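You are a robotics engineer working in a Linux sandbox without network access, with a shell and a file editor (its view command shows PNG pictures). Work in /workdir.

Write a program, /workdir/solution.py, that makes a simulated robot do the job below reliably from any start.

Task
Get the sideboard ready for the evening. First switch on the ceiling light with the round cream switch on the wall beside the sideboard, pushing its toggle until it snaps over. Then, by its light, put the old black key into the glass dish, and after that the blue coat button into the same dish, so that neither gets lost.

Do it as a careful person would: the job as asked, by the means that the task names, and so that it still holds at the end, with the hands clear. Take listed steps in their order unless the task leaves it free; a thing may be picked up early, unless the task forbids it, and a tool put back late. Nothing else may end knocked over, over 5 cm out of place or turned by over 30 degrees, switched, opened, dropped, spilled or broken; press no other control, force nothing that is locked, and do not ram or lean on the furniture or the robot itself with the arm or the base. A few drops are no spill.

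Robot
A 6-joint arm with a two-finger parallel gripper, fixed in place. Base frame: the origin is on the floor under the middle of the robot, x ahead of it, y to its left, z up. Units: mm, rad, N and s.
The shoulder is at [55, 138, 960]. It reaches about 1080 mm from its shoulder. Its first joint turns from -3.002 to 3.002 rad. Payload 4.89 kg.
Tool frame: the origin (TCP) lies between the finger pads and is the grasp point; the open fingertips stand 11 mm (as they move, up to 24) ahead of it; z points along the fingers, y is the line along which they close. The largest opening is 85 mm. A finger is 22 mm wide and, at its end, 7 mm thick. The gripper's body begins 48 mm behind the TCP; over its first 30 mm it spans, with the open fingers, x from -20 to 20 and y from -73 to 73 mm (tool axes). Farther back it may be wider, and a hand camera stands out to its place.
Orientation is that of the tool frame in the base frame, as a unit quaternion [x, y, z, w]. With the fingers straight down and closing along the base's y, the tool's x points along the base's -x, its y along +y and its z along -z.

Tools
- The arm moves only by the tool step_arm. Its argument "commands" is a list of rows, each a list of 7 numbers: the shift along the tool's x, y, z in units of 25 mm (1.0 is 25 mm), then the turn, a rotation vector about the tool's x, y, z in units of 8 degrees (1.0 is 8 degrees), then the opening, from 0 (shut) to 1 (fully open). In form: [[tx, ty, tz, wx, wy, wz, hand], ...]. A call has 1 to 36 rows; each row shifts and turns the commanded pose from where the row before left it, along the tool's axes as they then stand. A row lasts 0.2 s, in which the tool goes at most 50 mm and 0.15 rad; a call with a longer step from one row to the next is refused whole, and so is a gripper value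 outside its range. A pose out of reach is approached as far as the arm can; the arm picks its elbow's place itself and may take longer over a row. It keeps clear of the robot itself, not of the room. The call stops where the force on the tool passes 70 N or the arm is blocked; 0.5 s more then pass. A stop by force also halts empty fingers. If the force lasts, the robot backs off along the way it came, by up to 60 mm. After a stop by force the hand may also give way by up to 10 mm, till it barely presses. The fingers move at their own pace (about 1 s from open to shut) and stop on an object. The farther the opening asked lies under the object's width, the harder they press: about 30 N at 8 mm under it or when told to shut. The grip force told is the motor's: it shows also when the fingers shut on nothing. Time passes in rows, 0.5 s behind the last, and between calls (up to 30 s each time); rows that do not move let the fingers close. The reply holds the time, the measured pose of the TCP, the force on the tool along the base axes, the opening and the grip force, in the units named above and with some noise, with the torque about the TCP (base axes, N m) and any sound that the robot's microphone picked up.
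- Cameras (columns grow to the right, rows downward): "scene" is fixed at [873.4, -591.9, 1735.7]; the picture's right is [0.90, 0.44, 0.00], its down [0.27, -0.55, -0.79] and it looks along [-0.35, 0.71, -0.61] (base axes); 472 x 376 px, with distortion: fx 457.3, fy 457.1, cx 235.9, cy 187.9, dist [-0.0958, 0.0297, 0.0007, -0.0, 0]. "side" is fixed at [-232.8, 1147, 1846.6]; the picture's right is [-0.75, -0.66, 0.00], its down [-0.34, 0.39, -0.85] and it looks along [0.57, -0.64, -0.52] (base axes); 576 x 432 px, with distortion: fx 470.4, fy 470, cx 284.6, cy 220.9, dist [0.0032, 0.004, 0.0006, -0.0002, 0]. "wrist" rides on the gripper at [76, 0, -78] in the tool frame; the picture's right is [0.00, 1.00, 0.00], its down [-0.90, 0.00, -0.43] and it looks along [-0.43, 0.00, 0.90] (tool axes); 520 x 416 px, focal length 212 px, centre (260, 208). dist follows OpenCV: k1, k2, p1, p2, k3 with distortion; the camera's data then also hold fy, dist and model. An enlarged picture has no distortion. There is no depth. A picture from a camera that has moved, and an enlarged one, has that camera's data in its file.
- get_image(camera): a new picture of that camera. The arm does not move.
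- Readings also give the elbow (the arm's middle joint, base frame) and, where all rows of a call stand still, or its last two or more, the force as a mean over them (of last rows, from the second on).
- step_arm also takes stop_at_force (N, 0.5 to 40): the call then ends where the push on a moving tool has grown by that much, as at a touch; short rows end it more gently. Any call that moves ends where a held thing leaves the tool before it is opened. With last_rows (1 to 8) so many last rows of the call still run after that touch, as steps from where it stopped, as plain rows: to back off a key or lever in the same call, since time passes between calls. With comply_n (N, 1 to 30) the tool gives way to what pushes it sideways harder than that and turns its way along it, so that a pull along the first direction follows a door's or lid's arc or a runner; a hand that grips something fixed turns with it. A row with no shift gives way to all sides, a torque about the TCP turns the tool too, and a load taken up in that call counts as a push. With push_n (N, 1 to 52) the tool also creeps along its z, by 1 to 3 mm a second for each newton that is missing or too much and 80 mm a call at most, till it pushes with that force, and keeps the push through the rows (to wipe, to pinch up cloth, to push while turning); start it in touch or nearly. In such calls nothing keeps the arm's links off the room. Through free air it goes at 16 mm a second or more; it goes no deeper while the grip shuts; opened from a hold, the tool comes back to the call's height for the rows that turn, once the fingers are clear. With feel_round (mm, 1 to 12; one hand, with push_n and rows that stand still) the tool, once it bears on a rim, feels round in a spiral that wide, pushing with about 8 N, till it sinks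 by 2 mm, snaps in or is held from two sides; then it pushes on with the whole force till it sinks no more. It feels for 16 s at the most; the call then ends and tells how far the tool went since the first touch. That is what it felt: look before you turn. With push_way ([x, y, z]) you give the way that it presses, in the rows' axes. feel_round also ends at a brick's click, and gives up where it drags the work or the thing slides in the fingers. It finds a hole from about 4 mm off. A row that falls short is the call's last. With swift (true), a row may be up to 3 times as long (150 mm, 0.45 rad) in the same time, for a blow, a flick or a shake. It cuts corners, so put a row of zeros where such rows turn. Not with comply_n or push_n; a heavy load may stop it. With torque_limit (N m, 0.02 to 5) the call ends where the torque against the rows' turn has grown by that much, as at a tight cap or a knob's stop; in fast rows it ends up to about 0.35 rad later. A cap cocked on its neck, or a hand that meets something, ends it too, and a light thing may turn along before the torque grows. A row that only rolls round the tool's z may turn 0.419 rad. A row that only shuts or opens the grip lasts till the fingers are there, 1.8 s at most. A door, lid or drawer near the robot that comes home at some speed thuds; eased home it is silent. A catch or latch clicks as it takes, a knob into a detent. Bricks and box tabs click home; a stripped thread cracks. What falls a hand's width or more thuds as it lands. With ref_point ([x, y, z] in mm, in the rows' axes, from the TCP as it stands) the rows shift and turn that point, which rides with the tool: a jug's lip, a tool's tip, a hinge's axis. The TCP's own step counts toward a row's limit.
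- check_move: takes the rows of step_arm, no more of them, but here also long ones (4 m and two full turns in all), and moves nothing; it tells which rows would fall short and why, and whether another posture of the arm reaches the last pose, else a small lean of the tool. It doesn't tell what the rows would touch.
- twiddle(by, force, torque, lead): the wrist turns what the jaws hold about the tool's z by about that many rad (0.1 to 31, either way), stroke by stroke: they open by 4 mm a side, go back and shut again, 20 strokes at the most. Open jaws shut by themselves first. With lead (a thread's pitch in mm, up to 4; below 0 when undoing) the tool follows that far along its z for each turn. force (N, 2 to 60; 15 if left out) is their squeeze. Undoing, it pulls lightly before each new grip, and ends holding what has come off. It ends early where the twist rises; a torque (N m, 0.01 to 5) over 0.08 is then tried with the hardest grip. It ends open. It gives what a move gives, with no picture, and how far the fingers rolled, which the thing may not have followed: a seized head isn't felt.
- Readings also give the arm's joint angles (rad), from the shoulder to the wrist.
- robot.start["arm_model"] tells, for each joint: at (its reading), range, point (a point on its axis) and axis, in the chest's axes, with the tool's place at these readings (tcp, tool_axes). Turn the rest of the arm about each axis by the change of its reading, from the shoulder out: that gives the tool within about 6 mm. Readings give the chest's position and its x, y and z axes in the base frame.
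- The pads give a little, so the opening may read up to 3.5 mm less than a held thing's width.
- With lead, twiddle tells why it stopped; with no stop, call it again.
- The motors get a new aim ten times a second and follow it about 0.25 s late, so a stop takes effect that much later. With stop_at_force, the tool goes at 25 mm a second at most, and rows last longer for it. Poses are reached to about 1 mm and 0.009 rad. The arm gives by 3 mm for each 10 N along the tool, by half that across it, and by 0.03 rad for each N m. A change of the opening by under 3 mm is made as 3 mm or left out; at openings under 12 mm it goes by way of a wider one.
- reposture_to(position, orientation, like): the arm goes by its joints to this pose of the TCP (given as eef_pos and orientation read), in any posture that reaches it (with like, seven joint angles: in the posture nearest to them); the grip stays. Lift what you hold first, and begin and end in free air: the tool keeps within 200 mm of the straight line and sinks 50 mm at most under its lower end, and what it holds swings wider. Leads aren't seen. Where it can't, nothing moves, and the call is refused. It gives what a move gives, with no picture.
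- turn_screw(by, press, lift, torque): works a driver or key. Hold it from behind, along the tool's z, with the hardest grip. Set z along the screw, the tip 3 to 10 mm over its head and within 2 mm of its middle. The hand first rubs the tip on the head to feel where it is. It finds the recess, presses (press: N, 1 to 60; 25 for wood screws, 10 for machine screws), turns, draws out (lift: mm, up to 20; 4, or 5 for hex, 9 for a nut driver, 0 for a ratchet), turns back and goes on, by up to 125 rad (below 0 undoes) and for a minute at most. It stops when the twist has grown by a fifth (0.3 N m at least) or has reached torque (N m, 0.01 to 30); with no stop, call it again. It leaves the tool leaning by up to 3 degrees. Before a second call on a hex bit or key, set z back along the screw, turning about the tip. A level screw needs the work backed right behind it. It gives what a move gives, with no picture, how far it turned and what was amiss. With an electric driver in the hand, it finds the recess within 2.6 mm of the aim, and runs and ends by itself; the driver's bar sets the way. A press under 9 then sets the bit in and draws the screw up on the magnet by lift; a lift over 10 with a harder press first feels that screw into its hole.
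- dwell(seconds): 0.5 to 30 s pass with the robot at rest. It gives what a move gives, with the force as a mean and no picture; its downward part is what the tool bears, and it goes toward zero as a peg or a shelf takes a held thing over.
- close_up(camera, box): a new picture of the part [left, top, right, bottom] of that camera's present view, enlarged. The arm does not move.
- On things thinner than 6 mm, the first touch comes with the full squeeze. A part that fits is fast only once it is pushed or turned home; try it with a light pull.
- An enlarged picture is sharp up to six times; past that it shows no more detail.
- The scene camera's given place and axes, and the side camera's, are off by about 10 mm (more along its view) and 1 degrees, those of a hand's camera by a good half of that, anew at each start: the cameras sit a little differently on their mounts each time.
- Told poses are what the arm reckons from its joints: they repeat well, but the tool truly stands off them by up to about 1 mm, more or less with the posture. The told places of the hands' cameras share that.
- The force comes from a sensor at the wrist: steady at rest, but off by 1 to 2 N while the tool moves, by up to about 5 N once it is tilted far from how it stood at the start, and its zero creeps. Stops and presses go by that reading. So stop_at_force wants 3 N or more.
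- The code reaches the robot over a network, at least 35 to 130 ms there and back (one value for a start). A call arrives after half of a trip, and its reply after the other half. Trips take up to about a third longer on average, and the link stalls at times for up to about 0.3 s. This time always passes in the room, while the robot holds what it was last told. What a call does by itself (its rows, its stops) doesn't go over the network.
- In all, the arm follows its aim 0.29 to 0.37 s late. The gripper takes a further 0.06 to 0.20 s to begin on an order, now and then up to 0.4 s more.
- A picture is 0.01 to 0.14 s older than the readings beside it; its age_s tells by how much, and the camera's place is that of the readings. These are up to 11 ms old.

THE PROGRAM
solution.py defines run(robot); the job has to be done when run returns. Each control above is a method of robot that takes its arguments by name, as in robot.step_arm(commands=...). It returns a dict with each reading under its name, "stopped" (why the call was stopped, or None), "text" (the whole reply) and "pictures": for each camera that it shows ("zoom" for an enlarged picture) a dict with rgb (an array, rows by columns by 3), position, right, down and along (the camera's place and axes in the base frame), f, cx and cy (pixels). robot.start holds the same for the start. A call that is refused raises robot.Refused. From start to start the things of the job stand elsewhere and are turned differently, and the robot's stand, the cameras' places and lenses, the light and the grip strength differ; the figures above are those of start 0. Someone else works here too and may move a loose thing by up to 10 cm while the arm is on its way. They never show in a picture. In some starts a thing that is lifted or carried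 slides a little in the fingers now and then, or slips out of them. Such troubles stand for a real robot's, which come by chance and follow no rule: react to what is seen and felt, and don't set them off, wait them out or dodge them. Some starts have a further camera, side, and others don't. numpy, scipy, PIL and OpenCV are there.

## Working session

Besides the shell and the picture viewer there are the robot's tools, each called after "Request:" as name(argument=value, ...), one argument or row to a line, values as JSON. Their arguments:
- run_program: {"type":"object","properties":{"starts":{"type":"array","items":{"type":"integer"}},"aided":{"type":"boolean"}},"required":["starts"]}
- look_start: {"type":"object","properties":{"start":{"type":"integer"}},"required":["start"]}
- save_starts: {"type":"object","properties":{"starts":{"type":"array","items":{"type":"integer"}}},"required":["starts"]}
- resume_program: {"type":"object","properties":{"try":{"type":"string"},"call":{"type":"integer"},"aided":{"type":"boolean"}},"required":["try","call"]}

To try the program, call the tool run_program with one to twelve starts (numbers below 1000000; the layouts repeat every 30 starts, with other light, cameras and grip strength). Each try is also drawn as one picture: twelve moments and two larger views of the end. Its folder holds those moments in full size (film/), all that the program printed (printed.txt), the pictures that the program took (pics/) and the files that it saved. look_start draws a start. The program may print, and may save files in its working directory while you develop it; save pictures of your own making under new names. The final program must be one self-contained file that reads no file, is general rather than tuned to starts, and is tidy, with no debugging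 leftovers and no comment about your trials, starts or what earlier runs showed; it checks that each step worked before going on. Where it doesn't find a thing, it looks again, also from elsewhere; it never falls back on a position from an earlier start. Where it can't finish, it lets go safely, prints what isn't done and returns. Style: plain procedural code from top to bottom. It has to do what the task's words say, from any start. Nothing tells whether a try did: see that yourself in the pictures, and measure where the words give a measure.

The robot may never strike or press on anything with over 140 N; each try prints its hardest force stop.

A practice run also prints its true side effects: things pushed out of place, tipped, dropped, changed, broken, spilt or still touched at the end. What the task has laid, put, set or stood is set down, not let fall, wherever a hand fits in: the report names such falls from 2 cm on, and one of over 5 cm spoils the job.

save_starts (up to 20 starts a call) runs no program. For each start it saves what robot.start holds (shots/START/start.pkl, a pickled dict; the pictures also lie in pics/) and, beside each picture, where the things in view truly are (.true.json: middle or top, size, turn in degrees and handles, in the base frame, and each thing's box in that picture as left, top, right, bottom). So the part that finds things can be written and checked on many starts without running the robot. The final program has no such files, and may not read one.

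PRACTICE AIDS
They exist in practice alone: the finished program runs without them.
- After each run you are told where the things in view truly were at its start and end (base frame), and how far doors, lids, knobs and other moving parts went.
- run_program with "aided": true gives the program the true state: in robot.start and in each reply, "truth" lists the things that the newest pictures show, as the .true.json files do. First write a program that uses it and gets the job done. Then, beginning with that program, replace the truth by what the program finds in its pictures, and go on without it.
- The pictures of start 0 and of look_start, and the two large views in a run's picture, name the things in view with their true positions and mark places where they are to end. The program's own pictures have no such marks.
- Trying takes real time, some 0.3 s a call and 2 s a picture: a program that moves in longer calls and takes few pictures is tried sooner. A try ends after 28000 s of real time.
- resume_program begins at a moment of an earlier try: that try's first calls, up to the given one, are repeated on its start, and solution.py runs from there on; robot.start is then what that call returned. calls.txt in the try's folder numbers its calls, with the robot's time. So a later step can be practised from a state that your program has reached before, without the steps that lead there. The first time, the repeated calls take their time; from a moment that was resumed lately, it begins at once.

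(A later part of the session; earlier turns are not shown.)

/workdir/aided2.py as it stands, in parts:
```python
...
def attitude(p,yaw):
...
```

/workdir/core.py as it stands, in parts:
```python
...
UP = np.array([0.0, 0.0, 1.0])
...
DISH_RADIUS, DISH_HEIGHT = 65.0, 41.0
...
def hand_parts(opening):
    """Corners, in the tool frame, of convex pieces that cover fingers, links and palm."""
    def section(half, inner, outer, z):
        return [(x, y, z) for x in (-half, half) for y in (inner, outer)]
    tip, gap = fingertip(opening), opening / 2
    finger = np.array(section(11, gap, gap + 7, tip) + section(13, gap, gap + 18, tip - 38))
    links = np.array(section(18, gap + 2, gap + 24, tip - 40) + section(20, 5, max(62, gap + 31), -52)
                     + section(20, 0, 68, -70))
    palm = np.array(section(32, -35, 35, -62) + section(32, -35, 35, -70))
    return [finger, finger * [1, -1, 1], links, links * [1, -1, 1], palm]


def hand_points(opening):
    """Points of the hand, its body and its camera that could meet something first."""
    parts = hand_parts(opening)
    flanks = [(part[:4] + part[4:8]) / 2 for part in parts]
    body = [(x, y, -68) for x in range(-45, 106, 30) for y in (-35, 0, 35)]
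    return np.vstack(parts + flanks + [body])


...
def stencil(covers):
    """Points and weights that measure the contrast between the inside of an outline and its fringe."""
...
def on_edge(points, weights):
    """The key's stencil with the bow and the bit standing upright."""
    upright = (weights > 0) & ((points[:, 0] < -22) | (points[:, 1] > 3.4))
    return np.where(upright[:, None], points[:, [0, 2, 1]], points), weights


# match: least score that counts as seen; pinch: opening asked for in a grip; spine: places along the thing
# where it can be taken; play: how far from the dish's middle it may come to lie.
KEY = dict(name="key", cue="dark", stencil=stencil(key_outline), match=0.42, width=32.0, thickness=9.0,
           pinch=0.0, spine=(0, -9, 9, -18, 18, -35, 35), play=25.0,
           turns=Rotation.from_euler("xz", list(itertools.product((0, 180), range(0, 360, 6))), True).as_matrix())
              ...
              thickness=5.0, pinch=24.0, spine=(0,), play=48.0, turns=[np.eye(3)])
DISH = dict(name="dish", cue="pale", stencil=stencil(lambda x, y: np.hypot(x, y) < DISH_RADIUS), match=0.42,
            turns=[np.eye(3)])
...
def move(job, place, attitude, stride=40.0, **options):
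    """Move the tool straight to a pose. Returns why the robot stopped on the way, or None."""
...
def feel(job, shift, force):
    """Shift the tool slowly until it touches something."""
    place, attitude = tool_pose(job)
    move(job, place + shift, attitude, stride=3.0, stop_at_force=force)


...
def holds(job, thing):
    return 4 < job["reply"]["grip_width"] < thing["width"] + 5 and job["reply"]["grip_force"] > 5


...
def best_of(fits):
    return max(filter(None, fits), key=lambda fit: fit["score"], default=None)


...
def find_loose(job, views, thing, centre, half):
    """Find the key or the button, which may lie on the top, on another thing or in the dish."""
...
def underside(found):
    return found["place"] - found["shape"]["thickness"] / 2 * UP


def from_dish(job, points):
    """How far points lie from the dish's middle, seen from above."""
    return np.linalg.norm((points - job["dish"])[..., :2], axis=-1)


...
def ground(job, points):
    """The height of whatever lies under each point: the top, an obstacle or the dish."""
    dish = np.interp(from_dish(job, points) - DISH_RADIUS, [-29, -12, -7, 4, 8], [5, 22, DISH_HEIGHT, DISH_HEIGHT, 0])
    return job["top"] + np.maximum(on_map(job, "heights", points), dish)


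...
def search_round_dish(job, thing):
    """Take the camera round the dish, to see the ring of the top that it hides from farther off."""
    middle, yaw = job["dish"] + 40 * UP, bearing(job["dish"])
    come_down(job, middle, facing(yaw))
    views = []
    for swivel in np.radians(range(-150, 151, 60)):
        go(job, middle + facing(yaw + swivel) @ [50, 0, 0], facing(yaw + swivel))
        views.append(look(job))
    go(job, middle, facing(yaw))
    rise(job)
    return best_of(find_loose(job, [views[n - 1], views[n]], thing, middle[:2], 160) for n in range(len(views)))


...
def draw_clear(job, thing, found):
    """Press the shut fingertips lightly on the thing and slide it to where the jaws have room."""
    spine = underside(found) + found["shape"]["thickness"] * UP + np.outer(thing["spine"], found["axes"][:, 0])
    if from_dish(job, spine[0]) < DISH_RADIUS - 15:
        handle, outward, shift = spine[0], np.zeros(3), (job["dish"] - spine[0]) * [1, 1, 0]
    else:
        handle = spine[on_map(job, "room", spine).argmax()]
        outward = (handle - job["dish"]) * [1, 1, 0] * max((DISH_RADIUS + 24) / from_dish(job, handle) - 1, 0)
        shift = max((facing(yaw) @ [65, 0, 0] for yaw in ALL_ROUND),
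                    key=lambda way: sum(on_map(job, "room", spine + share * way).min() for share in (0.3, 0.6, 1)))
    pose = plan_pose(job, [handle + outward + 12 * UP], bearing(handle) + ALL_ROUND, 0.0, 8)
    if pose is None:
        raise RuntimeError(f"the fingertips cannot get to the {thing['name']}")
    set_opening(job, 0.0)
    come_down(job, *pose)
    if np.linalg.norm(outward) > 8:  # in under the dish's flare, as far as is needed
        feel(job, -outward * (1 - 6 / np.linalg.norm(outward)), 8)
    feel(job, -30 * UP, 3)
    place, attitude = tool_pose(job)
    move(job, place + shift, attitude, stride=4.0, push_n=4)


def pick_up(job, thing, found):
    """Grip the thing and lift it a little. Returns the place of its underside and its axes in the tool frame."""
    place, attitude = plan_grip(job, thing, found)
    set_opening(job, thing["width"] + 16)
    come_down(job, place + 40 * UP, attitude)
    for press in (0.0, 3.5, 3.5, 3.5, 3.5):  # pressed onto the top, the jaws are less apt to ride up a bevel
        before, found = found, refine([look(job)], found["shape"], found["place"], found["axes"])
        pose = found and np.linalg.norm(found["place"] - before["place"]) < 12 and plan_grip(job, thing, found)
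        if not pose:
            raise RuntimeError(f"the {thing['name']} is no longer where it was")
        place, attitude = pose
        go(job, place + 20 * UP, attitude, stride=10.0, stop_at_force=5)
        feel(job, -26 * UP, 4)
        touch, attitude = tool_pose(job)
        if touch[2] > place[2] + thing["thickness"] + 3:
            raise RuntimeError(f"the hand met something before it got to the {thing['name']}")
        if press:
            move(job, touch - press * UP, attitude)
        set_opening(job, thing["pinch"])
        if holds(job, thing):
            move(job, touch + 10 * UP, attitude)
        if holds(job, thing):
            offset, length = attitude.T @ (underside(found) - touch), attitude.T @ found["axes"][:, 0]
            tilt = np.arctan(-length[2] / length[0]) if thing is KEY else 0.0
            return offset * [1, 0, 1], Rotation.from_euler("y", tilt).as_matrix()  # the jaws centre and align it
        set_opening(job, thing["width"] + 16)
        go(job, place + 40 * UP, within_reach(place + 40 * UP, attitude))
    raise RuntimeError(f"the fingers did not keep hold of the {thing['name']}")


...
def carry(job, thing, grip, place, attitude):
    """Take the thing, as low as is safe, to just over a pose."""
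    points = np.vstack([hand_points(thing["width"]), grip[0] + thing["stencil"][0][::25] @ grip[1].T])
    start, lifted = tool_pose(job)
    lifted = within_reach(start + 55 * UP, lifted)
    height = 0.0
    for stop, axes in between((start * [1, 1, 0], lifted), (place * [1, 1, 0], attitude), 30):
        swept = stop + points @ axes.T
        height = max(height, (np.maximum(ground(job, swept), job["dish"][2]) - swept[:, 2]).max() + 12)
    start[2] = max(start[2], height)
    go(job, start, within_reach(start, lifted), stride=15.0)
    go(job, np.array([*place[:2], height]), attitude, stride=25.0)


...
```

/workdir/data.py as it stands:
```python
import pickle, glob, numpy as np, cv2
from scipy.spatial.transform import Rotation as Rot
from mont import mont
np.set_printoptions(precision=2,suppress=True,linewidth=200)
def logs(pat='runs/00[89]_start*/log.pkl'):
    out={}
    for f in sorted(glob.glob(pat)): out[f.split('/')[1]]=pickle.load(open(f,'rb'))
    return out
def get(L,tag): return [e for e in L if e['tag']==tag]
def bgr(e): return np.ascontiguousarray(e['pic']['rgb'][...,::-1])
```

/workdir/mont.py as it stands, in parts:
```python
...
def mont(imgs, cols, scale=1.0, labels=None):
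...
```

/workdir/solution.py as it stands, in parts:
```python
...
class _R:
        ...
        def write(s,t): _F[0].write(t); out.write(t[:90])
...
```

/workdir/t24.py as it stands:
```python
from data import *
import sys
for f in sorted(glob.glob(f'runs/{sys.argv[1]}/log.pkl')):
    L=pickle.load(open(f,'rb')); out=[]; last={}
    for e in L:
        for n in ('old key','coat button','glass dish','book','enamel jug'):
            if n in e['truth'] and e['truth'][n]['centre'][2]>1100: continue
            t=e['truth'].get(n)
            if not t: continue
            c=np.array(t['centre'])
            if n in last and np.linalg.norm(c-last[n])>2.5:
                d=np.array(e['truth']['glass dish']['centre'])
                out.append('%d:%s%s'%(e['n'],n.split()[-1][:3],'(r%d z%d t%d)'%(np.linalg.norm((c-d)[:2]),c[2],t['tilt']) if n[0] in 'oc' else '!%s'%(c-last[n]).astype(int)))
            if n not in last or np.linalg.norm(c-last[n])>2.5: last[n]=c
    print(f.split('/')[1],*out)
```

View /workdir/v/a.png

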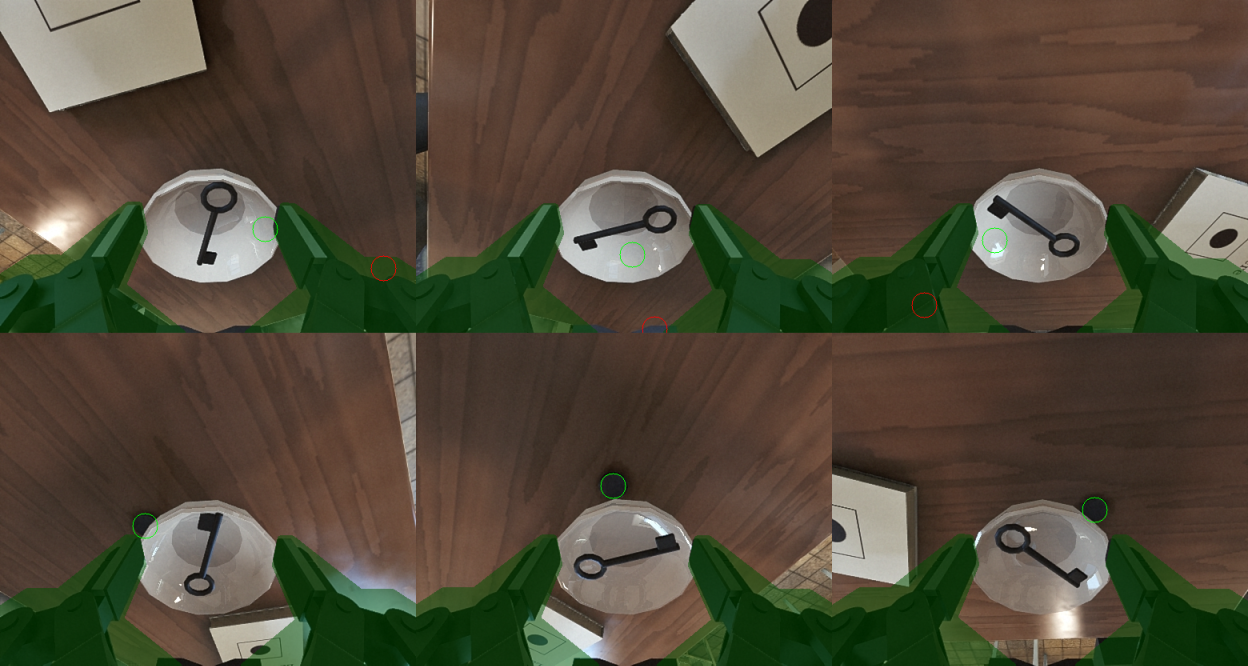

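```bash
cd /workdir && python - <<'E'
s=open('core.py').read()
def rep(a,b):
    global s
    assert s.count(a)==1,(s.count(a),a)
    s=s.replace(a,b)
rep("section(32, -35, 35, -62) + section","section(32, -35, 35, -58) + section")
rep('''    return best_of(find_loose(job, [views[n - 1], views[n]], thing, middle[:2], 160) for n in range(len(views)))
''','''    fits = (find_loose(job, [views[n - 1], views[n]], thing, middle[:2], 160) for n in range(len(views)))
    return best_of(fit for fit in fits if fit and from_dish(job, fit["place"]) < 2 * DISH_RADIUS)
''')
rep('''    feel(job, -30 * UP, 3)
    place, attitude''','''    feel(job, -30 * UP, 3)
    job["reply"] = job["robot"].step_arm(commands=[[0] * 7] * 5, push_n=4)
    place, attitude''')
rep('''            offset, length = attitude.T @ (underside(found) - touch), attitude.T @ found["axes"][:, 0]
            tilt = np.arctan(-length[2] / length[0]) if thing is KEY else 0.0
            return offset * [1, 0, 1], Rotation.from_euler("y", tilt).as_matrix()  # the jaws centre and align it
''','''            return note_grip(job, thing, found, touch, attitude)
''')
rep('''def pick_up(job, thing, found):
    """Grip the thing and lift it a little. Returns the place of its underside and its axes in the tool frame."""
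''','''def note_grip(job, thing, found, touch, attitude):
    """The place of the held thing's underside and its axes in the tool frame, given the pose of touching down."""
    felt = touch[2] + (hand_points(thing["width"] + 16) @ attitude[2]).min()
    if abs(felt - job["top"]) < 8:  # the fingertips stood on the top itself, and measure it better than the camera
        job["top"] = felt
    offset = attitude.T @ (np.maximum(underside(found), [-np.inf, -np.inf, felt]) - touch)
    length = attitude.T @ found["axes"][:, 0]
    tilt = np.arctan(-length[2] / length[0]) if thing is KEY else 0.0
    return offset * [1, 0, 1], Rotation.from_euler("y", tilt).as_matrix()  # the jaws centre and align it


def pick_up(job, thing, found):
    """Grip the thing and lift it a little. Returns how it lies in the hand."""
''')
rep('''(np.maximum(ground(job, swept), job["dish"][2]) - swept[:, 2]).max() + 12)''','''(np.maximum(ground(job, swept), job["top"] + DISH_HEIGHT) - swept[:, 2]).max() + 10)''')
open('core.py','w').write(s)
E
cat core.py harness.txt provoke.txt > solution.py; cat >> solution.py <<'E'
SEED=2
LEFT=dict(key=[(45,100),(70,330)],button=[(60,85),(55,80)])
_PLAN=dict(key=2,button=2)
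E
python -c "import solution"
```

```text
(no output)
```

Request:
run_program(
  starts=[40,41,42,43,44,45,46,47],
  aided=true,
)

```text
start 40: the program ran to its end; ended at 366 s after 242 calls; force stops 0; side effects: coat button was let fall 4 cm into its place; picture: runs/033_start40/film.png
truly, at the start (base frame, mm): kitchen light switch middle [834.0, -150.0, 1257.0], turned to 0.0 degrees (shut 0.0, open 48.0); old key middle [509.0, 757.0, 854.0], turned -57.0 degrees; glass dish middle [570.0, 423.0, 870.0], turned -90.0 degrees; coat button middle [538.0, 177.0, 852.0], turned 1.0 degrees
truly, at the end (base frame, mm): kitchen light switch middle [834.0, -150.0, 1243.0], turned to 48.0 degrees (shut 0.0, open 48.0); old key middle [588.0, 380.0, 886.0], turned -133.0 degrees; glass dish middle [587.0, 379.0, 870.0], turned -72.0 degrees; coat button middle [588.0, 355.0, 857.0], turned -16.0 degrees; book middle [607.0, 583.0, 858.0], turned -18.0 degrees; right sideboard drawer middle [579.0, 282.0, 721.0], slid to 0.0 (shut 0.0, open 274.0); Bouchons drawer middle [770.0, 355.0, 1341.0], slid to 0.0 (shut 0.0, open 107.0); Timbres drawer middle [770.0, 505.0, 1341.0], slid to 0.0 (shut 0.0, open 107.0); left sideboard drawer middle [578.0, 658.0, 721.0], slid to 0.0 (shut 0.0, open 274.0); Graines drawer middle [770.0, 205.0, 1341.0], slid to 0.0 (shut 0.0, open 107.0); enamel jug middle [650.0, 800.0, 920.0], turned -180.0 degrees
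truly, parts that move: kitchen light switch turns from 0 (shut) to 48 (open) degrees: 0 at the start, 0 to 48 on the way, 48 at the end; Graines drawer slides from 0 (shut) to 107 (open) mm: 0 at the start, 0 to 0 on the way, 0 at the end; Bouchons drawer slides from 0 (shut) to 107 (open) mm: 0 at the start, 0 to 0 on the way, 0 at the end; right sideboard drawer slides from 0 (shut) to 274 (open) mm: 0 at the start, 0 to 0 on the way, 0 at the end; Timbres drawer slides from 0 (shut) to 107 (open) mm: 0 at the start, 0 to 0 on the way, 0 at the end; Boutons drawer slides from 0 (shut) to 107 (open) mm: 0 at the start, 0 to 0 on the way, 0 at the end; left sideboard drawer slides from 0 (shut) to 274 (open) mm: 0 at the start, 0 to 0 on the way, 0 at the end
Trying again: provoked key 220.
Trying again: provoked key 53.
Trying again: provoked button 75.
Trying again: provoked button 83.
Done: the light is on, and the key and the button lie in the dish.

start 41: the program ran to its end; ended at 265 s after 187 calls; force stops 0; side effects: coat button was let fall 5 cm into its place; picture: runs/033_start41/film.png
truly, at the start (base frame, mm): kitchen light switch middle [884.0, -150.0, 1257.0], turned to 0.0 degrees (shut 0.0, open 48.0); old key middle [494.0, 827.0, 854.0], turned -164.0 degrees; glass dish middle [579.0, 376.0, 870.0], turned -103.0 degrees; coat button middle [581.0, 219.0, 852.0], turned -46.0 degrees
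truly, at the end (base frame, mm): kitchen light switch middle [884.0, -150.0, 1243.0], turned to 48.0 degrees (shut 0.0, open 48.0); old key middle [579.0, 376.0, 877.0], turned -160.0 degrees; glass dish middle [579.0, 376.0, 870.0], turned -103.0 degrees; coat button middle [574.0, 352.0, 857.0], turned -22.0 degrees; book middle [655.0, 580.0, 858.0], turned -20.0 degrees; right sideboard drawer middle [629.0, 282.0, 721.0], slid to 0.0 (shut 0.0, open 274.0); Bouchons drawer middle [820.0, 355.0, 1341.0], slid to 0.0 (shut 0.0, open 107.0); left sideboard drawer middle [628.0, 658.0, 721.0], slid to 0.0 (shut 0.0, open 274.0); Timbres drawer middle [820.0, 505.0, 1341.0], slid to 0.0 (shut 0.0, open 107.0); enamel jug middle [700.0, 800.0, 920.0], turned -180.0 degrees; Graines drawer middle [820.0, 205.0, 1341.0], slid to 0.0 (shut 0.0, open 107.0)
truly, parts that move: kitchen light switch turns from 0 (shut) to 48 (open) degrees: 0 at the start, 0 to 48 on the way, 48 at the end; Graines drawer slides from 0 (shut) to 107 (open) mm: 0 at the start, 0 to 0 on the way, 0 at the end; Bouchons drawer slides from 0 (shut) to 107 (open) mm: 0 at the start, 0 to 0 on the way, 0 at the end; right sideboard drawer slides from 0 (shut) to 274 (open) mm: 0 at the start, 0 to 0 on the way, 0 at the end; Timbres drawer slides from 0 (shut) to 107 (open) mm: 0 at the start, 0 to 0 on the way, 0 at the end; Boutons drawer slides from 0 (shut) to 107 (open) mm: 0 at the start, 0 to 0 on the way, 0 at the end; left sideboard drawer slides from 0 (shut) to 274 (open) mm: 0 at the start, 0 to 0 on the way, 0 at the end
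Trying again: provoked key 164.
Trying again: stopped in row 3: the held thing left the tool; the commanded pose is now th
Trying again: provoked button 59.
Done: the light is on, and the key and the button lie in the dish.

start 42: the program ran to its end; ended at 331 s after 226 calls; force stops 0; side effects: coat button was let fall 5 cm into its place; picture: runs/033_start42/film.png
truly, at the start (base frame, mm): kitchen light switch middle [834.0, -150.0, 1257.0], turned to 0.0 degrees (shut 0.0, open 48.0); old key middle [423.0, 709.0, 854.0], turned 42.0 degrees; glass dish middle [580.0, 347.0, 870.0], turned 88.0 degrees; coat button middle [592.0, 235.0, 852.0], turned 1.0 degrees; Graines drawer middle [770.0, 205.0, 1341.0], slid to 0.0 (shut 0.0, open 107.0)
truly, at the end (base frame, mm): kitchen light switch middle [834.0, -150.0, 1243.0], turned to 48.0 degrees (shut 0.0, open 48.0); old key middle [579.0, 348.0, 877.0], turned 26.0 degrees; glass dish middle [580.0, 347.0, 870.0], turned 88.0 degrees; coat button middle [588.0, 322.0, 857.0], turned 34.0 degrees; book middle [670.0, 530.0, 858.0], turned -20.0 degrees; Bouchons drawer middle [770.0, 355.0, 1341.0], slid to 0.0 (shut 0.0, open 107.0); Timbres drawer middle [770.0, 505.0, 1341.0], slid to 0.0 (shut 0.0, open 107.0); Graines drawer middle [770.0, 205.0, 1341.0], slid to 0.0 (shut 0.0, open 107.0); enamel jug middle [650.0, 800.0, 920.0], turned 180.0 degrees
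truly, parts that move: kitchen light switch turns from 0 (shut) to 48 (open) degrees: 0 at the start, 0 to 48 on the way, 48 at the end; Graines drawer slides from 0 (shut) to 107 (open) mm: 0 at the start, 0 to 0 on the way, 0 at the end; Bouchons drawer slides from 0 (shut) to 107 (open) mm: 0 at the start, 0 to 0 on the way, 0 at the end; Timbres drawer slides from 0 (shut) to 107 (open) mm: 0 at the start, 0 to 0 on the way, 0 at the end; Boutons drawer slides from 0 (shut) to 107 (open) mm: 0 at the start, 0 to 0 on the way, 0 at the end
Trying again: provoked key 233.
Trying again: provoked key 79.
Trying again: the key had to be drawn clear first.
Trying again: stopped in row 7: the held thing left the tool; the commanded pose is now th
Done: the light is on, and the key and the button lie in the dish.

start 43: the program ran to its end; ended at 355 s after 234 calls; force stops 0; side effects: coat button was let fall 4 cm into its place; picture: runs/033_start43/film.png
truly, at the start (base frame, mm): kitchen light switch middle [834.0, -200.0, 1257.0], turned to 0.0 degrees (shut 0.0, open 48.0); old key middle [496.0, 704.0, 854.0], turned 143.0 degrees; glass dish middle [573.0, 279.0, 870.0], turned 74.0 degrees; coat button middle [595.0, 156.0, 852.0], turned 86.0 degrees
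truly, at the end (base frame, mm): kitchen light switch middle [834.0, -200.0, 1243.0], turned to 48.0 degrees (shut 0.0, open 48.0); old key middle [573.0, 279.0, 877.0], turned -179.0 degrees; glass dish middle [573.0, 279.0, 870.0], turned 74.0 degrees; coat button middle [572.0, 252.0, 857.0], turned 94.0 degrees; book middle [645.0, 480.0, 858.0], turned -20.0 degrees; right sideboard drawer middle [579.0, 232.0, 721.0], slid to 0.0 (shut 0.0, open 274.0); Bouchons drawer middle [770.0, 305.0, 1341.0], slid to 0.0 (shut 0.0, open 107.0); Timbres drawer middle [770.0, 455.0, 1341.0], slid to 0.0 (shut 0.0, open 107.0); Graines drawer middle [770.0, 155.0, 1341.0], slid to 0.0 (shut 0.0, open 107.0); left sideboard drawer middle [578.0, 608.0, 721.0], slid to 0.0 (shut 0.0, open 274.0)
truly, parts that move: kitchen light switch turns from 0 (shut) to 48 (open) degrees: 0 at the start, 0 to 48 on the way, 48 at the end; Graines drawer slides from 0 (shut) to 107 (open) mm: 0 at the start, 0 to 0 on the way, 0 at the end; Bouchons drawer slides from 0 (shut) to 107 (open) mm: 0 at the start, 0 to 0 on the way, 0 at the end; right sideboard drawer slides from 0 (shut) to 274 (open) mm: 0 at the start, 0 to 0 on the way, 0 at the end; Timbres drawer slides from 0 (shut) to 107 (open) mm: 0 at the start, 0 to 0 on the way, 0 at the end; Boutons drawer slides from 0 (shut) to 107 (open) mm: 0 at the start, 0 to 0 on the way, 0 at the end; left sideboard drawer slides from 0 (shut) to 274 (open) mm: 0 at the start, 0 to 0 on the way, 0 at the end
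Trying again: stopped in row 4: the held thing left the tool; the commanded pose is now th
Trying again: provoked key 91.
Trying again: the key had to be drawn clear first.
Trying again: provoked button 62.
Done: the light is on, and the key and the button lie in the dish.

start 44: the program ran to its end; ended at 376 s after 270 calls; force stops 0; side effects: coat button was let fall 5 cm into its place; picture: runs/033_start44/film.png
truly, at the start (base frame, mm): kitchen light switch middle [884.0, -150.0, 1257.0], turned to 0.0 degrees (shut 0.0, open 48.0); old key middle [487.0, 722.0, 854.0], turned -125.0 degrees; glass dish middle [638.0, 326.0, 870.0], turned -114.0 degrees; coat button middle [669.0, 195.0, 852.0], turned 78.0 degrees
truly, at the end (base frame, mm): kitchen light switch middle [884.0, -150.0, 1243.0], turned to 48.0 degrees (shut 0.0, open 48.0); old key middle [637.0, 327.0, 877.0], turned -136.0 degrees; glass dish middle [638.0, 326.0, 870.0], turned -114.0 degrees; coat button middle [646.0, 305.0, 857.0], turned 48.0 degrees; book middle [688.0, 530.0, 858.0], turned -20.0 degrees; right sideboard drawer middle [629.0, 282.0, 721.0], slid to 0.0 (shut 0.0, open 274.0); Bouchons drawer middle [820.0, 355.0, 1341.0], slid to 0.0 (shut 0.0, open 107.0); Graines drawer middle [820.0, 205.0, 1341.0], slid to 0.0 (shut 0.0, open 107.0); Timbres drawer middle [820.0, 505.0, 1341.0], slid to 0.0 (shut 0.0, open 107.0); left sideboard drawer middle [629.0, 658.0, 721.0], slid to 0.0 (shut 0.0, open 274.0)
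truly, parts that move: kitchen light switch turns from 0 (shut) to 48 (open) degrees: 0 at the start, 0 to 48 on the way, 48 at the end; Graines drawer slides from 0 (shut) to 107 (open) mm: 0 at the start, 0 to 0 on the way, 0 at the end; Bouchons drawer slides from 0 (shut) to 107 (open) mm: 0 at the start, 0 to 0 on the way, 0 at the end; right sideboard drawer slides from 0 (shut) to 274 (open) mm: 0 at the start, 0 to 0 on the way, 0 at the end; Timbres drawer slides from 0 (shut) to 107 (open) mm: 0 at the start, 0 to 0 on the way, 0 at the end; Boutons drawer slides from 0 (shut) to 107 (open) mm: 0 at the start, 0 to 0 on the way, 0 at the end; left sideboard drawer slides from 0 (shut) to 274 (open) mm: 0 at the start, 0 to 0 on the way, 0 at the end
Trying again: provoked key 133.
Trying again: the key is no longer where it was.
Trying again: provoked key 89.
Trying again: provoked button 56.
Trying again: provoked button 78.
Done: the light is on, and the key and the button lie in the dish.

start 45: the program ran to its end; ended at 268 s after 189 calls; force stops 0; side effects: coat button was let fall 4 cm into its place; picture: runs/033_start45/film.png
truly, at the start (base frame, mm): kitchen light switch middle [834.0, -150.0, 1257.0], turned to 0.0 degrees (shut 0.0, open 48.0); old key middle [496.0, 792.0, 854.0], turned -158.0 degrees; glass dish middle [570.0, 419.0, 870.0], turned -90.0 degrees; coat button middle [632.0, 223.0, 852.0], turned 167.0 degrees; Graines drawer middle [770.0, 205.0, 1341.0], slid to 0.0 (shut 0.0, open 107.0); clay pot middle [790.0, 230.0, 1457.0], turned -90.0 degrees
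truly, at the end (base frame, mm): kitchen light switch middle [834.0, -150.0, 1243.0], turned to 48.0 degrees (shut 0.0, open 48.0); old key middle [569.0, 419.0, 877.0], turned -151.0 degrees; glass dish middle [570.0, 419.0, 870.0], turned -90.0 degrees; coat button middle [565.0, 404.0, 857.0], turned -133.0 degrees; book middle [605.0, 579.0, 858.0], turned -20.0 degrees; right sideboard drawer middle [579.0, 282.0, 721.0], slid to 0.0 (shut 0.0, open 274.0); enamel jug middle [650.0, 800.0, 920.0], turned 180.0 degrees; left sideboard drawer middle [579.0, 658.0, 721.0], slid to 0.0 (shut 0.0, open 274.0); Timbres drawer middle [770.0, 505.0, 1341.0], slid to 0.0 (shut 0.0, open 107.0); Bouchons drawer middle [770.0, 355.0, 1341.0], slid to 0.0 (shut 0.0, open 107.0); Boutons drawer middle [770.0, 655.0, 1341.0], slid to 0.0 (shut 0.0, open 107.0)
truly, parts that move: kitchen light switch turns from 0 (shut) to 48 (open) degrees: 0 at the start, 0 to 48 on the way, 48 at the end; Graines drawer slides from 0 (shut) to 107 (open) mm: 0 at the start, 0 to 0 on the way, 0 at the end; Bouchons drawer slides from 0 (shut) to 107 (open) mm: 0 at the start, 0 to 0 on the way, 0 at the end; right sideboard drawer slides from 0 (shut) to 274 (open) mm: 0 at the start, 0 to 0 on the way, 0 at the end; Timbres drawer slides from 0 (shut) to 107 (open) mm: 0 at the start, 0 to 0 on the way, 0 at the end; Boutons drawer slides from 0 (shut) to 107 (open) mm: 0 at the start, 0 to 0 on the way, 0 at the end; left sideboard drawer slides from 0 (shut) to 274 (open) mm: 0 at the start, 0 to 0 on the way, 0 at the end
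Trying again: provoked key 268.
Trying again: provoked key 49.
Trying again: provoked button 79.
Done: the light is on, and the key and the button lie in the dish.

start 46: the program ran to its end; ended at 302 s after 217 calls; force stops 0; side effects: coat button was let fall 5 cm into its place; picture: runs/033_start46/film.png
truly, at the start (base frame, mm): kitchen light switch middle [834.0, -100.0, 1257.0], turned to 0.0 degrees (shut 0.0, open 48.0); old key middle [487.0, 836.0, 854.0], turned -139.0 degrees; glass dish middle [532.0, 390.0, 870.0], turned -176.0 degrees; coat button middle [633.0, 216.0, 852.0], turned -115.0 degrees
truly, at the end (base frame, mm): kitchen light switch middle [834.0, -100.0, 1243.0], turned to 48.0 degrees (shut 0.0, open 48.0); old key middle [533.0, 391.0, 876.0], turned -165.0 degrees; glass dish middle [532.0, 390.0, 870.0], turned -177.0 degrees; coat button middle [549.0, 369.0, 857.0], turned -55.0 degrees; book middle [650.0, 580.0, 858.0], turned -20.0 degrees; right sideboard drawer middle [578.0, 332.0, 721.0], slid to 0.0 (shut 0.0, open 274.0); Bouchons drawer middle [770.0, 405.0, 1341.0], slid to 0.0 (shut 0.0, open 107.0); Timbres drawer middle [770.0, 555.0, 1341.0], slid to 0.0 (shut 0.0, open 107.0); Graines drawer middle [770.0, 255.0, 1341.0], slid to 0.0 (shut 0.0, open 107.0); left sideboard drawer middle [578.0, 708.0, 721.0], slid to 0.0 (shut 0.0, open 274.0)
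truly, parts that move: kitchen light switch turns from 0 (shut) to 48 (open) degrees: 0 at the start, 0 to 48 on the way, 48 at the end; Graines drawer slides from 0 (shut) to 107 (open) mm: 0 at the start, 0 to 0 on the way, 0 at the end; Bouchons drawer slides from 0 (shut) to 107 (open) mm: 0 at the start, 0 to 0 on the way, 0 at the end; right sideboard drawer slides from 0 (shut) to 274 (open) mm: 0 at the start, 0 to 0 on the way, 0 at the end; Timbres drawer slides from 0 (shut) to 107 (open) mm: 0 at the start, 0 to 0 on the way, 0 at the end; Boutons drawer slides from 0 (shut) to 107 (open) mm: 0 at the start, 0 to 0 on the way, 0 at the end; left sideboard drawer slides from 0 (shut) to 274 (open) mm: 0 at the start, 0 to 0 on the way, 0 at the end
Trying again: provoked key 154.
Trying again: the key is no longer where it was.
Trying again: provoked key 86.
Trying again: provoked button 63.
Done: the light is on, and the key and the button lie in the dish.

start 47: the program ran to its end; ended at 255 s after 189 calls; force stops 0; side effects: coat button was let fall 5 cm into its place; picture: runs/033_start47/film.png
truly, at the start (base frame, mm): kitchen light switch middle [834.0, -150.0, 1257.0], turned to 0.0 degrees (shut 0.0, open 48.0); old key middle [419.0, 719.0, 854.0], turned -96.0 degrees; glass dish middle [560.0, 311.0, 870.0], turned 76.0 degrees; coat button middle [573.0, 187.0, 852.0], turned 90.0 degrees
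truly, at the end (base frame, mm): kitchen light switch middle [834.0, -150.0, 1243.0], turned to 48.0 degrees (shut 0.0, open 48.0); old key middle [561.0, 311.0, 877.0], turned -153.0 degrees; glass dish middle [560.0, 311.0, 870.0], turned 76.0 degrees; coat button middle [572.0, 292.0, 857.0], turned -98.0 degrees; book middle [653.0, 530.0, 858.0], turned -20.0 degrees; right sideboard drawer middle [579.0, 282.0, 721.0], slid to 0.0 (shut 0.0, open 274.0); Bouchons drawer middle [770.0, 355.0, 1341.0], slid to 0.0 (shut 0.0, open 107.0); Graines drawer middle [770.0, 205.0, 1341.0], slid to 0.0 (shut 0.0, open 107.0); Timbres drawer middle [770.0, 505.0, 1341.0], slid to 0.0 (shut 0.0, open 107.0); left sideboard drawer middle [578.0, 658.0, 721.0], slid to 0.0 (shut 0.0, open 274.0)
truly, parts that move: kitchen light switch turns from 0 (shut) to 48 (open) degrees: 0 at the start, 0 to 48 on the way, 48 at the end; Graines drawer slides from 0 (shut) to 107 (open) mm: 0 at the start, 0 to 0 on the way, 0 at the end; Bouchons drawer slides from 0 (shut) to 107 (open) mm: 0 at the start, 0 to 0 on the way, 0 at the end; right sideboard drawer slides from 0 (shut) to 274 (open) mm: 0 at the start, 0 to 0 on the way, 0 at the end; Timbres drawer slides from 0 (shut) to 107 (open) mm: 0 at the start, 0 to 0 on the way, 0 at the end; Boutons drawer slides from 0 (shut) to 107 (open) mm: 0 at the start, 0 to 0 on the way, 0 at the end; left sideboard drawer slides from 0 (shut) to 274 (open) mm: 0 at the start, 0 to 0 on the way, 0 at the end
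Trying again: provoked key 142.
Trying again: provoked key 73.
Trying again: provoked button 79.
Done: the light is on, and the key and the button lie in the dish.
```

```bash
cd /workdir && python t24.py '033*'; grep -v "survey\|rise\|BOARD\|MAP\|FIND dish\|inspect\|set_opening" runs/033_start40/log.txt | cut -c1-150 | sed -n '/provoked key 53/,/provoked button 75/p' | head -30; echo; grep -B5 "held thing left the tool; the" runs/033_start4[123]/log.txt | cut -c14-150
```

```text
033_start40 71:key(r220 z864 t14) 106:key(r106 z877 t89) 106:dis![ 17 -44   0] 135:key(r1 z927 t90) 145:key(r1 z886 t89) 174:but(r90 z852 t0) 227:but(r24 z857 t0)
033_start41 71:key(r187 z864 t10) 104:key(r191 z863 t10) 133:key(r1 z916 t6) 143:key(r0 z877 t2) 172:but(r24 z857 t180)
033_start42 80:key(r237 z854 t0) 115:key(r82 z854 t0) 144:key(r138 z854 t0) 173:key(r2 z906 t1) 183:key(r1 z877 t1) 211:but(r26 z857 t180)
033_start43 104:key(r93 z854 t0) 151:key(r142 z854 t0) 180:key(r2 z905 t1) 190:key(r0 z877 t0) 219:but(r27 z857 t0)
033_start44 71:key(r137 z865 t12) 92:key(r163 z854 t0) 134:key(r104 z854 t180) 163:key(r1 z903 t175) 173:key(r1 z877 t180) 202:but(r80 z852 t0) 255:but(r22 z857 t180)
033_start45 71:key(r272 z854 t0) 106:key(r56 z895 t0) 135:key(r2 z917 t0) 145:key(r1 z877 t0) 174:but(r15 z857 t0)
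033_start46 71:key(r159 z854 t0) 92:key(r255 z854 t0) 134:key(r108 z854 t0) 163:key(r2 z906 t1) 173:key(r1 z876 t1) 202:but(r27 z857 t0)
033_start47 71:key(r145 z854 t0) 106:key(r107 z854 t180) 135:key(r0 z905 t180) 145:key(r1 z877 t180) 174:but(r22 z857 t0)
Trying again: provoked key 53.
FIND key 9.0 4 none [556.0, 481.0, 877.0]
FIND key 32.0 4 0.74 [555.3 483.1 875.2] yaw -113 tilt -10 ERR [-0.7  2.1 -2.3] -113.0 89
FIND key 9.0 2 none [556.0, 481.0, 877.0]
FIND key 32.0 2 0.78 [554.5 484.1 872.4] yaw -112 tilt -8 ERR [-1.5  3.1 -5.1] -113.0 89
GRIP [554.5 484.1 877.7] z [-0.  0.] swivel 23
GRIP [554.5 484.1 877.7] z [-0.  0.] swivel 23
  123 pick_up/come_down 184.6 [ 554.2  484.6 1030.8] w 48.4 0.0 F [-0.4, 0.1, 0.6]  
  124 pick_up/come_down 188.4 [554.8 483.9 955.6] w 48.4 0.2 F [-0.3, 0.4, 0.5]  
  125 pick_up/come_down 190.8 [554.7 484.9 918.3] w 48.4 0.1 F [-0.2, 0.3, 0.6]  
FIND key 32.0 1 0.83 [554.6 483.6 872.4] yaw -113 tilt -8 ERR [-1.4  2.6 -5.1] -113.0 89
GRIP [554.6 483.6 877.7] z [-0.  0.] swivel 23
  128 put_in_dish/pick_up 193.7 [554.3 483.3 897.7] w 48.4 0.1 F [-0.5, 0.0, 0.6]  
  129 pick_up/feel 196.3 [554.4 483.4 871.1] w 48.4 0.0 F [-0.3, -0.1, 0.7]  
  131 put_in_dish/pick_up 199.3 [554.4 483.2 878.8] w 8.7 24.2 F [-0.1, 0.0, -0.8]  
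INHAND [-0.2 -0.  14.7] -7.686436998608802
  132 carry/carry 201.0 [554.4 483.1 925.6] w 8.7 24.0 F [-0.1, 0.1, -0.4]  
  133 carry/carry 202.8 [588.5 382.1 924.5] w 8.7 23.4 F [0.0, 0.1, 0.1]  
FIND key 9.0 1 none [588.0, 380.0, 927.0]
SLIDE [0. 0. 0.]
  136 put_in_dish/lay_down 205.2 [587.7 381.5 925. ] w 8.7 23.6 F [0.1, 0.2, 0.1]  
  137 lay_down/feel 209.1 [588.1 381.8 884.5] w 8.7 24.4 F [-0.3, 0.0, 1.3] row 16: the force on the tool changed b 
FIND key 9.0 2 none [588.0, 380.0, 886.0]
FIND key 32.0 2 0.86 [586.3 381.4 881.7] yaw 47 tilt 4 ERR [-1.7  1.4 -4.8] -133.0 89
FIND button 5.0 4 0.75 [540.8 178.3 847.7] yaw 0 tilt 0 ERR [ 2.8  1.3 -4.8] 1.0 0
FIND button 5.0 2 0.79 [539.4 178.5 846.9] yaw 0 tilt 0 ERR [ 1.4  1.5 -5.6] 1.0 0
GRIP [539.4 178.5 871.7] z [-0.  0.] swivel 0
GRIP [539.4 178.5 871.7] z [-0.  0.] swivel 0
  156 pick_up/come_down 234.3 [ 539.5  178.7 1034.9] w 44.0 0.1 F [-0.1, 0.7, 0.2]  
  157 pick_up/come_down 238.1 [540.1 179.  959.8] w 44.0 0.0 F [-0.1, 0.3, 0.6]  

t41/log.txt-  94 pick_up/feel 131.9 [539.7 559.5 872.8] w 48.0 0.1 F [0.0, -0.1, 0.7]  
t41/log.txt-  95 pick_up/set_opening 133.8 [539.9 559.5 873.9] w 32.3 32.0 F [-0.1, 0.3, 2.6]  
t41/log.txt-  96 put_in_dish/pick_up 134.7 [539.5 559.3 881.9] w 32.3 32.2 F [-0.1, -0.4, -0.4]  
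t41/log.txt-INHAND [ 0.2  0.  14.9] -8.427397155926508
t41/log.txt-  97 carry/carry 136.2 [539.3 559.  926.9] w 0.0 4.8 F [0.1, 0.5, 0.1] row 3: the held thing left the tool; th 
t41/log.txt:Trying again: stopped in row 3: the held thing left the tool; the commanded pose is now the measured one.

t42/log.txt-  201 pick_up/set_opening 298.3 [592.  235.5 873.9] w 27.6 17.7 F [-0.3, -1.8, 4.2]  
t42/log.txt-  202 put_in_dish/pick_up 299.3 [590.8 235.6 879.9] w 27.6 17.4 F [-0.5, -0.1, 0.0]  
t42/log.txt-INHAND [ 0.6 -0.  22.1] 0.0
t42/log.txt-  203 carry/carry 300.6 [591.1 235.9 924.8] w 27.6 17.4 F [-0.3, -0.4, -0.5]  
t42/log.txt-  204 carry/carry 302.9 [575.2 320.5 925.2] w 24.4 0.9 F [0.2, -0.4, -0.2] row 7: the held thing left the tool; th 
t42/log.txt:Trying again: stopped in row 7: the held thing left the tool; the commanded pose is now the measured one.

t43/log.txt-  59 pick_up/feel 74.1 [497.2 705.5 871.1] w 48.3 0.2 F [-0.2, 0.2, 0.6] row 9: the force on the tool changed by 
t43/log.txt-  60 pick_up/set_opening 76.0 [496.8 705.1 873.4] w 32.0 40.3 F [-0.5, -0.5, 3.7]  
t43/log.txt-  61 put_in_dish/pick_up 76.9 [497.4 705.  878.3] w 32.0 41.1 F [0.3, 0.4, -1.0]  
t43/log.txt-INHAND [-0.4  0.  21.5] -1.0841908873064814
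t43/log.txt-  62 carry/carry 78.2 [497.  705.4 924.9] w 0.0 2.9 F [0.2, 0.3, -0.3] row 4: the held thing left the tool; th 
t43/log.txt:Trying again: stopped in row 4: the held thing left the tool; the commanded pose is now the measured one.
```

```bash
cd /workdir && grep -v "survey\|rise\|BOARD\|FIND dish\|inspect" runs/033_start40/log.txt | cut -c1-150 | sed -n '/provoked key 220/,/provoked key 53/p'; grep -h -B8 INHAND runs/033_start4[145]/log.txt | grep "FIND key\|INHAND" | cut -c1-130; cat > t28.py <<'E'
from t25 import *
L=pickle.load(open('runs/033_start40/log.pkl','rb')); es=[e for e in L if 84<e['n']<122 and (not e['tag'].endswith('survey'))]
print([(e['n'],e['tag']) for e in es])
cv2.imwrite('v/a.png',mont([bgr(e) for e in es],3,.8))
E
python t28.py
```

```text
Trying again: provoked key 220.
  68 let_go/set_opening 93.2 [ 528.8  645.6 1034.1] w 85.1 0.0 F [-0.1, 0.4, -0.1]  
MAP top 846.9 [(16.0, 1628), (160.0, 774)]
FIND key 9.0 4 0.57 [530.1 643.  861.2] yaw -83 tilt 7 ERR [ 0.1  3.  -3.3] -83.0 14
FIND key 9.0 2 0.65 [529.2 642.5 861.6] yaw -83 tilt 8 ERR [-0.8  2.5 -2.9] -83.0 14
GRIP [529.4 634.3 881.1] z [ 2. -2.] swivel 43
GRIP [529.4 634.3 881.1] z [ 2. -2.] swivel 43
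  87 pick_up/set_opening 121.9 [ 506.8  693.2 1031.9] w 47.9 0.0 F [0.3, -0.1, 0.3]  
  88 pick_up/come_down 124.5 [ 529.6  634.4 1032.2] w 47.9 0.1 F [-0.2, 0.7, 0.0]  
  89 pick_up/come_down 128.3 [529.7 634.  957.1] w 47.9 0.0 F [-0.5, -0.2, 0.4]  
  90 pick_up/come_down 130.6 [528.6 634.4 920.9] w 47.9 0.2 F [-0.3, 0.5, 0.6]  
FIND key 9.0 1 0.75 [528.2 641.8 861.6] yaw -83 tilt 8 ERR [-1.8  1.8 -2.9] -83.0 14
GRIP [528.5 633.6 881.1] z [ 2. -2.] swivel 44
  93 put_in_dish/pick_up 133.6 [528.8 634.3 900.9] w 47.9 0.1 F [-0.1, 0.1, 0.6]  
  94 pick_up/feel 135.8 [528.6 634.3 885.9] w 47.9 0.0 F [-0.4, 0.2, 0.9] row 8: the force on the tool changed by 
  95 pick_up/set_opening 138.0 [527.9 634.5 891.3] w 15.7 23.4 F [-3.5, -0.4, 11.6]  
  96 put_in_dish/pick_up 139.0 [528.9 634.5 892.7] w 9.2 24.5 F [-1.9, 0.1, 5.3]  
INHAND [-8.3  0.  22.6] 5.534264764782241
  97 carry/carry 140.4 [529.3 633.6 926.1] w 8.7 23.5 F [-0.1, 0.4, -0.4]  
  98 carry/carry 142.7 [555.1 471.5 928.2] w 8.7 23.9 F [-1.1, 1.3, -0.2]  
  99 lay_down/carry 144.9 [555.1 471.3 928.2] w 59.9 0.1 F [-0.5, 0.5, 0.2]  
Trying again: provoked key 53.
FIND key 9.0 1 0.75 [495.7 827.8 853.1] yaw -164 tilt 1 ERR [ 1.7  0.8 -1.4] -164.0 0
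INHAND [-8.1  0.  24.1] 8.46914199183865
FIND key 9.0 1 0.76 [539.4 559.6 862.4] yaw -165 tilt -8 ERR [ 1.4  0.6 -2.1] -165.0 10
INHAND [ 0.2  0.  14.9] -8.427397155926508
FIND key 9.0 1 0.77 [538.5 564.2 861.9] yaw -162 tilt -7 ERR [ 1.5  1.2 -1.6] -161.0 10
INHAND [ 0.2 -0.  15.5] -6.969114654879721
INHAND [ 0.2  0.  21.2] 0.0
FIND key 9.0 1 0.73 [486.7 721.9 853.4] yaw -124 tilt 1 ERR [-0.3 -0.1 -1.1] -125.0 0
INHAND [ 0.2 -0.  21.4] 0.5540978310137159
FIND key 9.0 1 0.77 [497.4 408.2 852.9] yaw -153 tilt 0 ERR [ 0.4  0.2 -1.6] -153.0 0
INHAND [ 0.1  0.  21.5] 0.6767471177320464
FIND key 9.0 1 0.74 [548.1 378.8 853. ] yaw -111 tilt 0 ERR [ 0.1 -1.2 -1.5] -112.0 180
INHAND [17.7 -0.  24.3] -3.571694542797414
INHAND [-0.  0. 22.] 0.0
INHAND [ 0.4  0.  22.1] 0.0
FIND key 9.0 1 0.73 [495.6 793.  853.5] yaw -158 tilt 0 ERR [-0.4  1.  -1. ] -158.0 0
INHAND [-0.4  0.  21.8] 1.788187112936051
FIND key 9.0 1 0.72 [514.6 686.4 854.5] yaw -158 tilt 0 ERR [-1.4  0.4  0. ] -158.0 0
INHAND [ 0.6 -0.  21.5] 0.3147302811202992
FIND key 9.0 1 0.85 [558.2 474.2 892.6] yaw -157 tilt 0 ERR [ 1.2  0.2 -2.9] -157.0 0
INHAND [-0.4  0.  14.9] 0.09774634615401308
INHAND [ 0.8 -0.  22.1] 0.0
[(86, 'locate inspect'), (92, 'put_in_dish pick_up'), (118, 'locate inspect'), (121, 'locate inspect')]
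```

View /workdir/v/a.png

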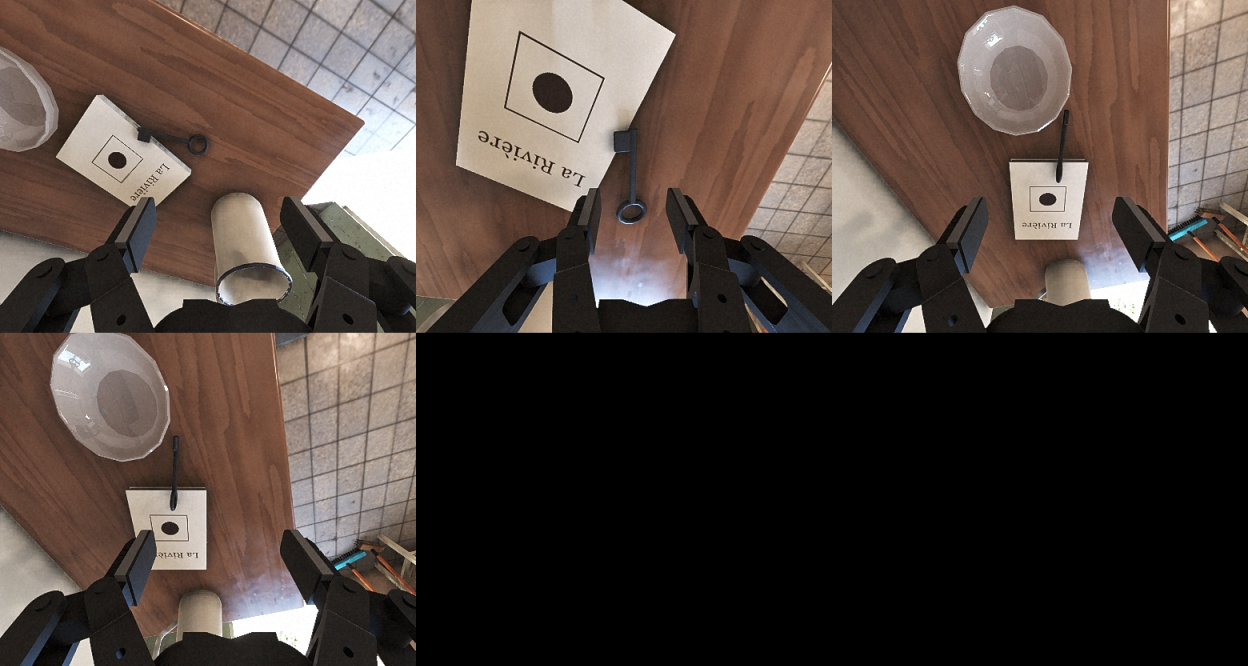

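```bash
cd /workdir && python - <<'E'
s=open('core.py').read()
def rep(a,b):
    global s
    assert s.count(a)==1,(s.count(a),a)
    s=s.replace(a,b)
rep('''        if holds(job, thing):
            move(job, touch + 10 * UP, attitude)
        if holds(job, thing):
            return note_grip(job, thing, found, touch, attitude)
''','''        if holds(job, thing) and abs(job["reply"]["grip_width"] - found["shape"]["width"]) < 5:
            move(job, touch + 10 * UP, attitude)
            if holds(job, thing):
                return note_grip(job, thing, found, touch, attitude)
''')
a=s.index('# match: least score'); b=s.index('DISH = dict(')
s=s[:a]+'''# match: least score that counts as seen; pinch: opening asked for in a grip; spine: places along the thing where
# it can be taken; clearance: kept under it while it is carried; play: how far from the dish's middle it may lie.
KEY = dict(name="key", cue="dark", stencil=stencil(key_outline), match=0.42, width=32.0, thickness=9.0,
           pinch=0.0, spine=(0, -9, 9, -18, 18, -35, 35), clearance=15.0, play=25.0,
           turns=Rotation.from_euler("xz", list(itertools.product((0, 180), range(0, 360, 6))), True).as_matrix())
KEY_ON_EDGE = dict(KEY, stencil=on_edge(*KEY["stencil"]), match=0.44, width=9.0, thickness=32.0)
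BUTTON = dict(name="button", cue="navy", stencil=stencil(lambda x, y: np.hypot(x, y) < 14), match=0.55, width=28.0,
              thickness=5.0, pinch=24.0, spine=(0,), clearance=8.0, play=48.0, turns=[np.eye(3)])
'''+s[b:]
rep('''        height = max(height, (np.maximum(ground(job, swept), job["top"] + DISH_HEIGHT) - swept[:, 2]).max() + 10)
''','''        below = np.maximum(ground(job, swept), job["top"] + DISH_HEIGHT)
        height = max(height, (below - swept[:, 2]).max() + thing["clearance"])
''')
open('core.py','w').write(s)
E
cat core.py harness.txt provoke.txt > solution.py; cat >> solution.py <<'E'
SEED=3
LEFT=dict(key=[(60,100),(90,260),(150,330)],button=[(95,125),(100,160)])
_PLAN=dict(key=3,button=2)
E
python -c "import solution"; cp core.py core_v3.py
```

```text
(no output)
```

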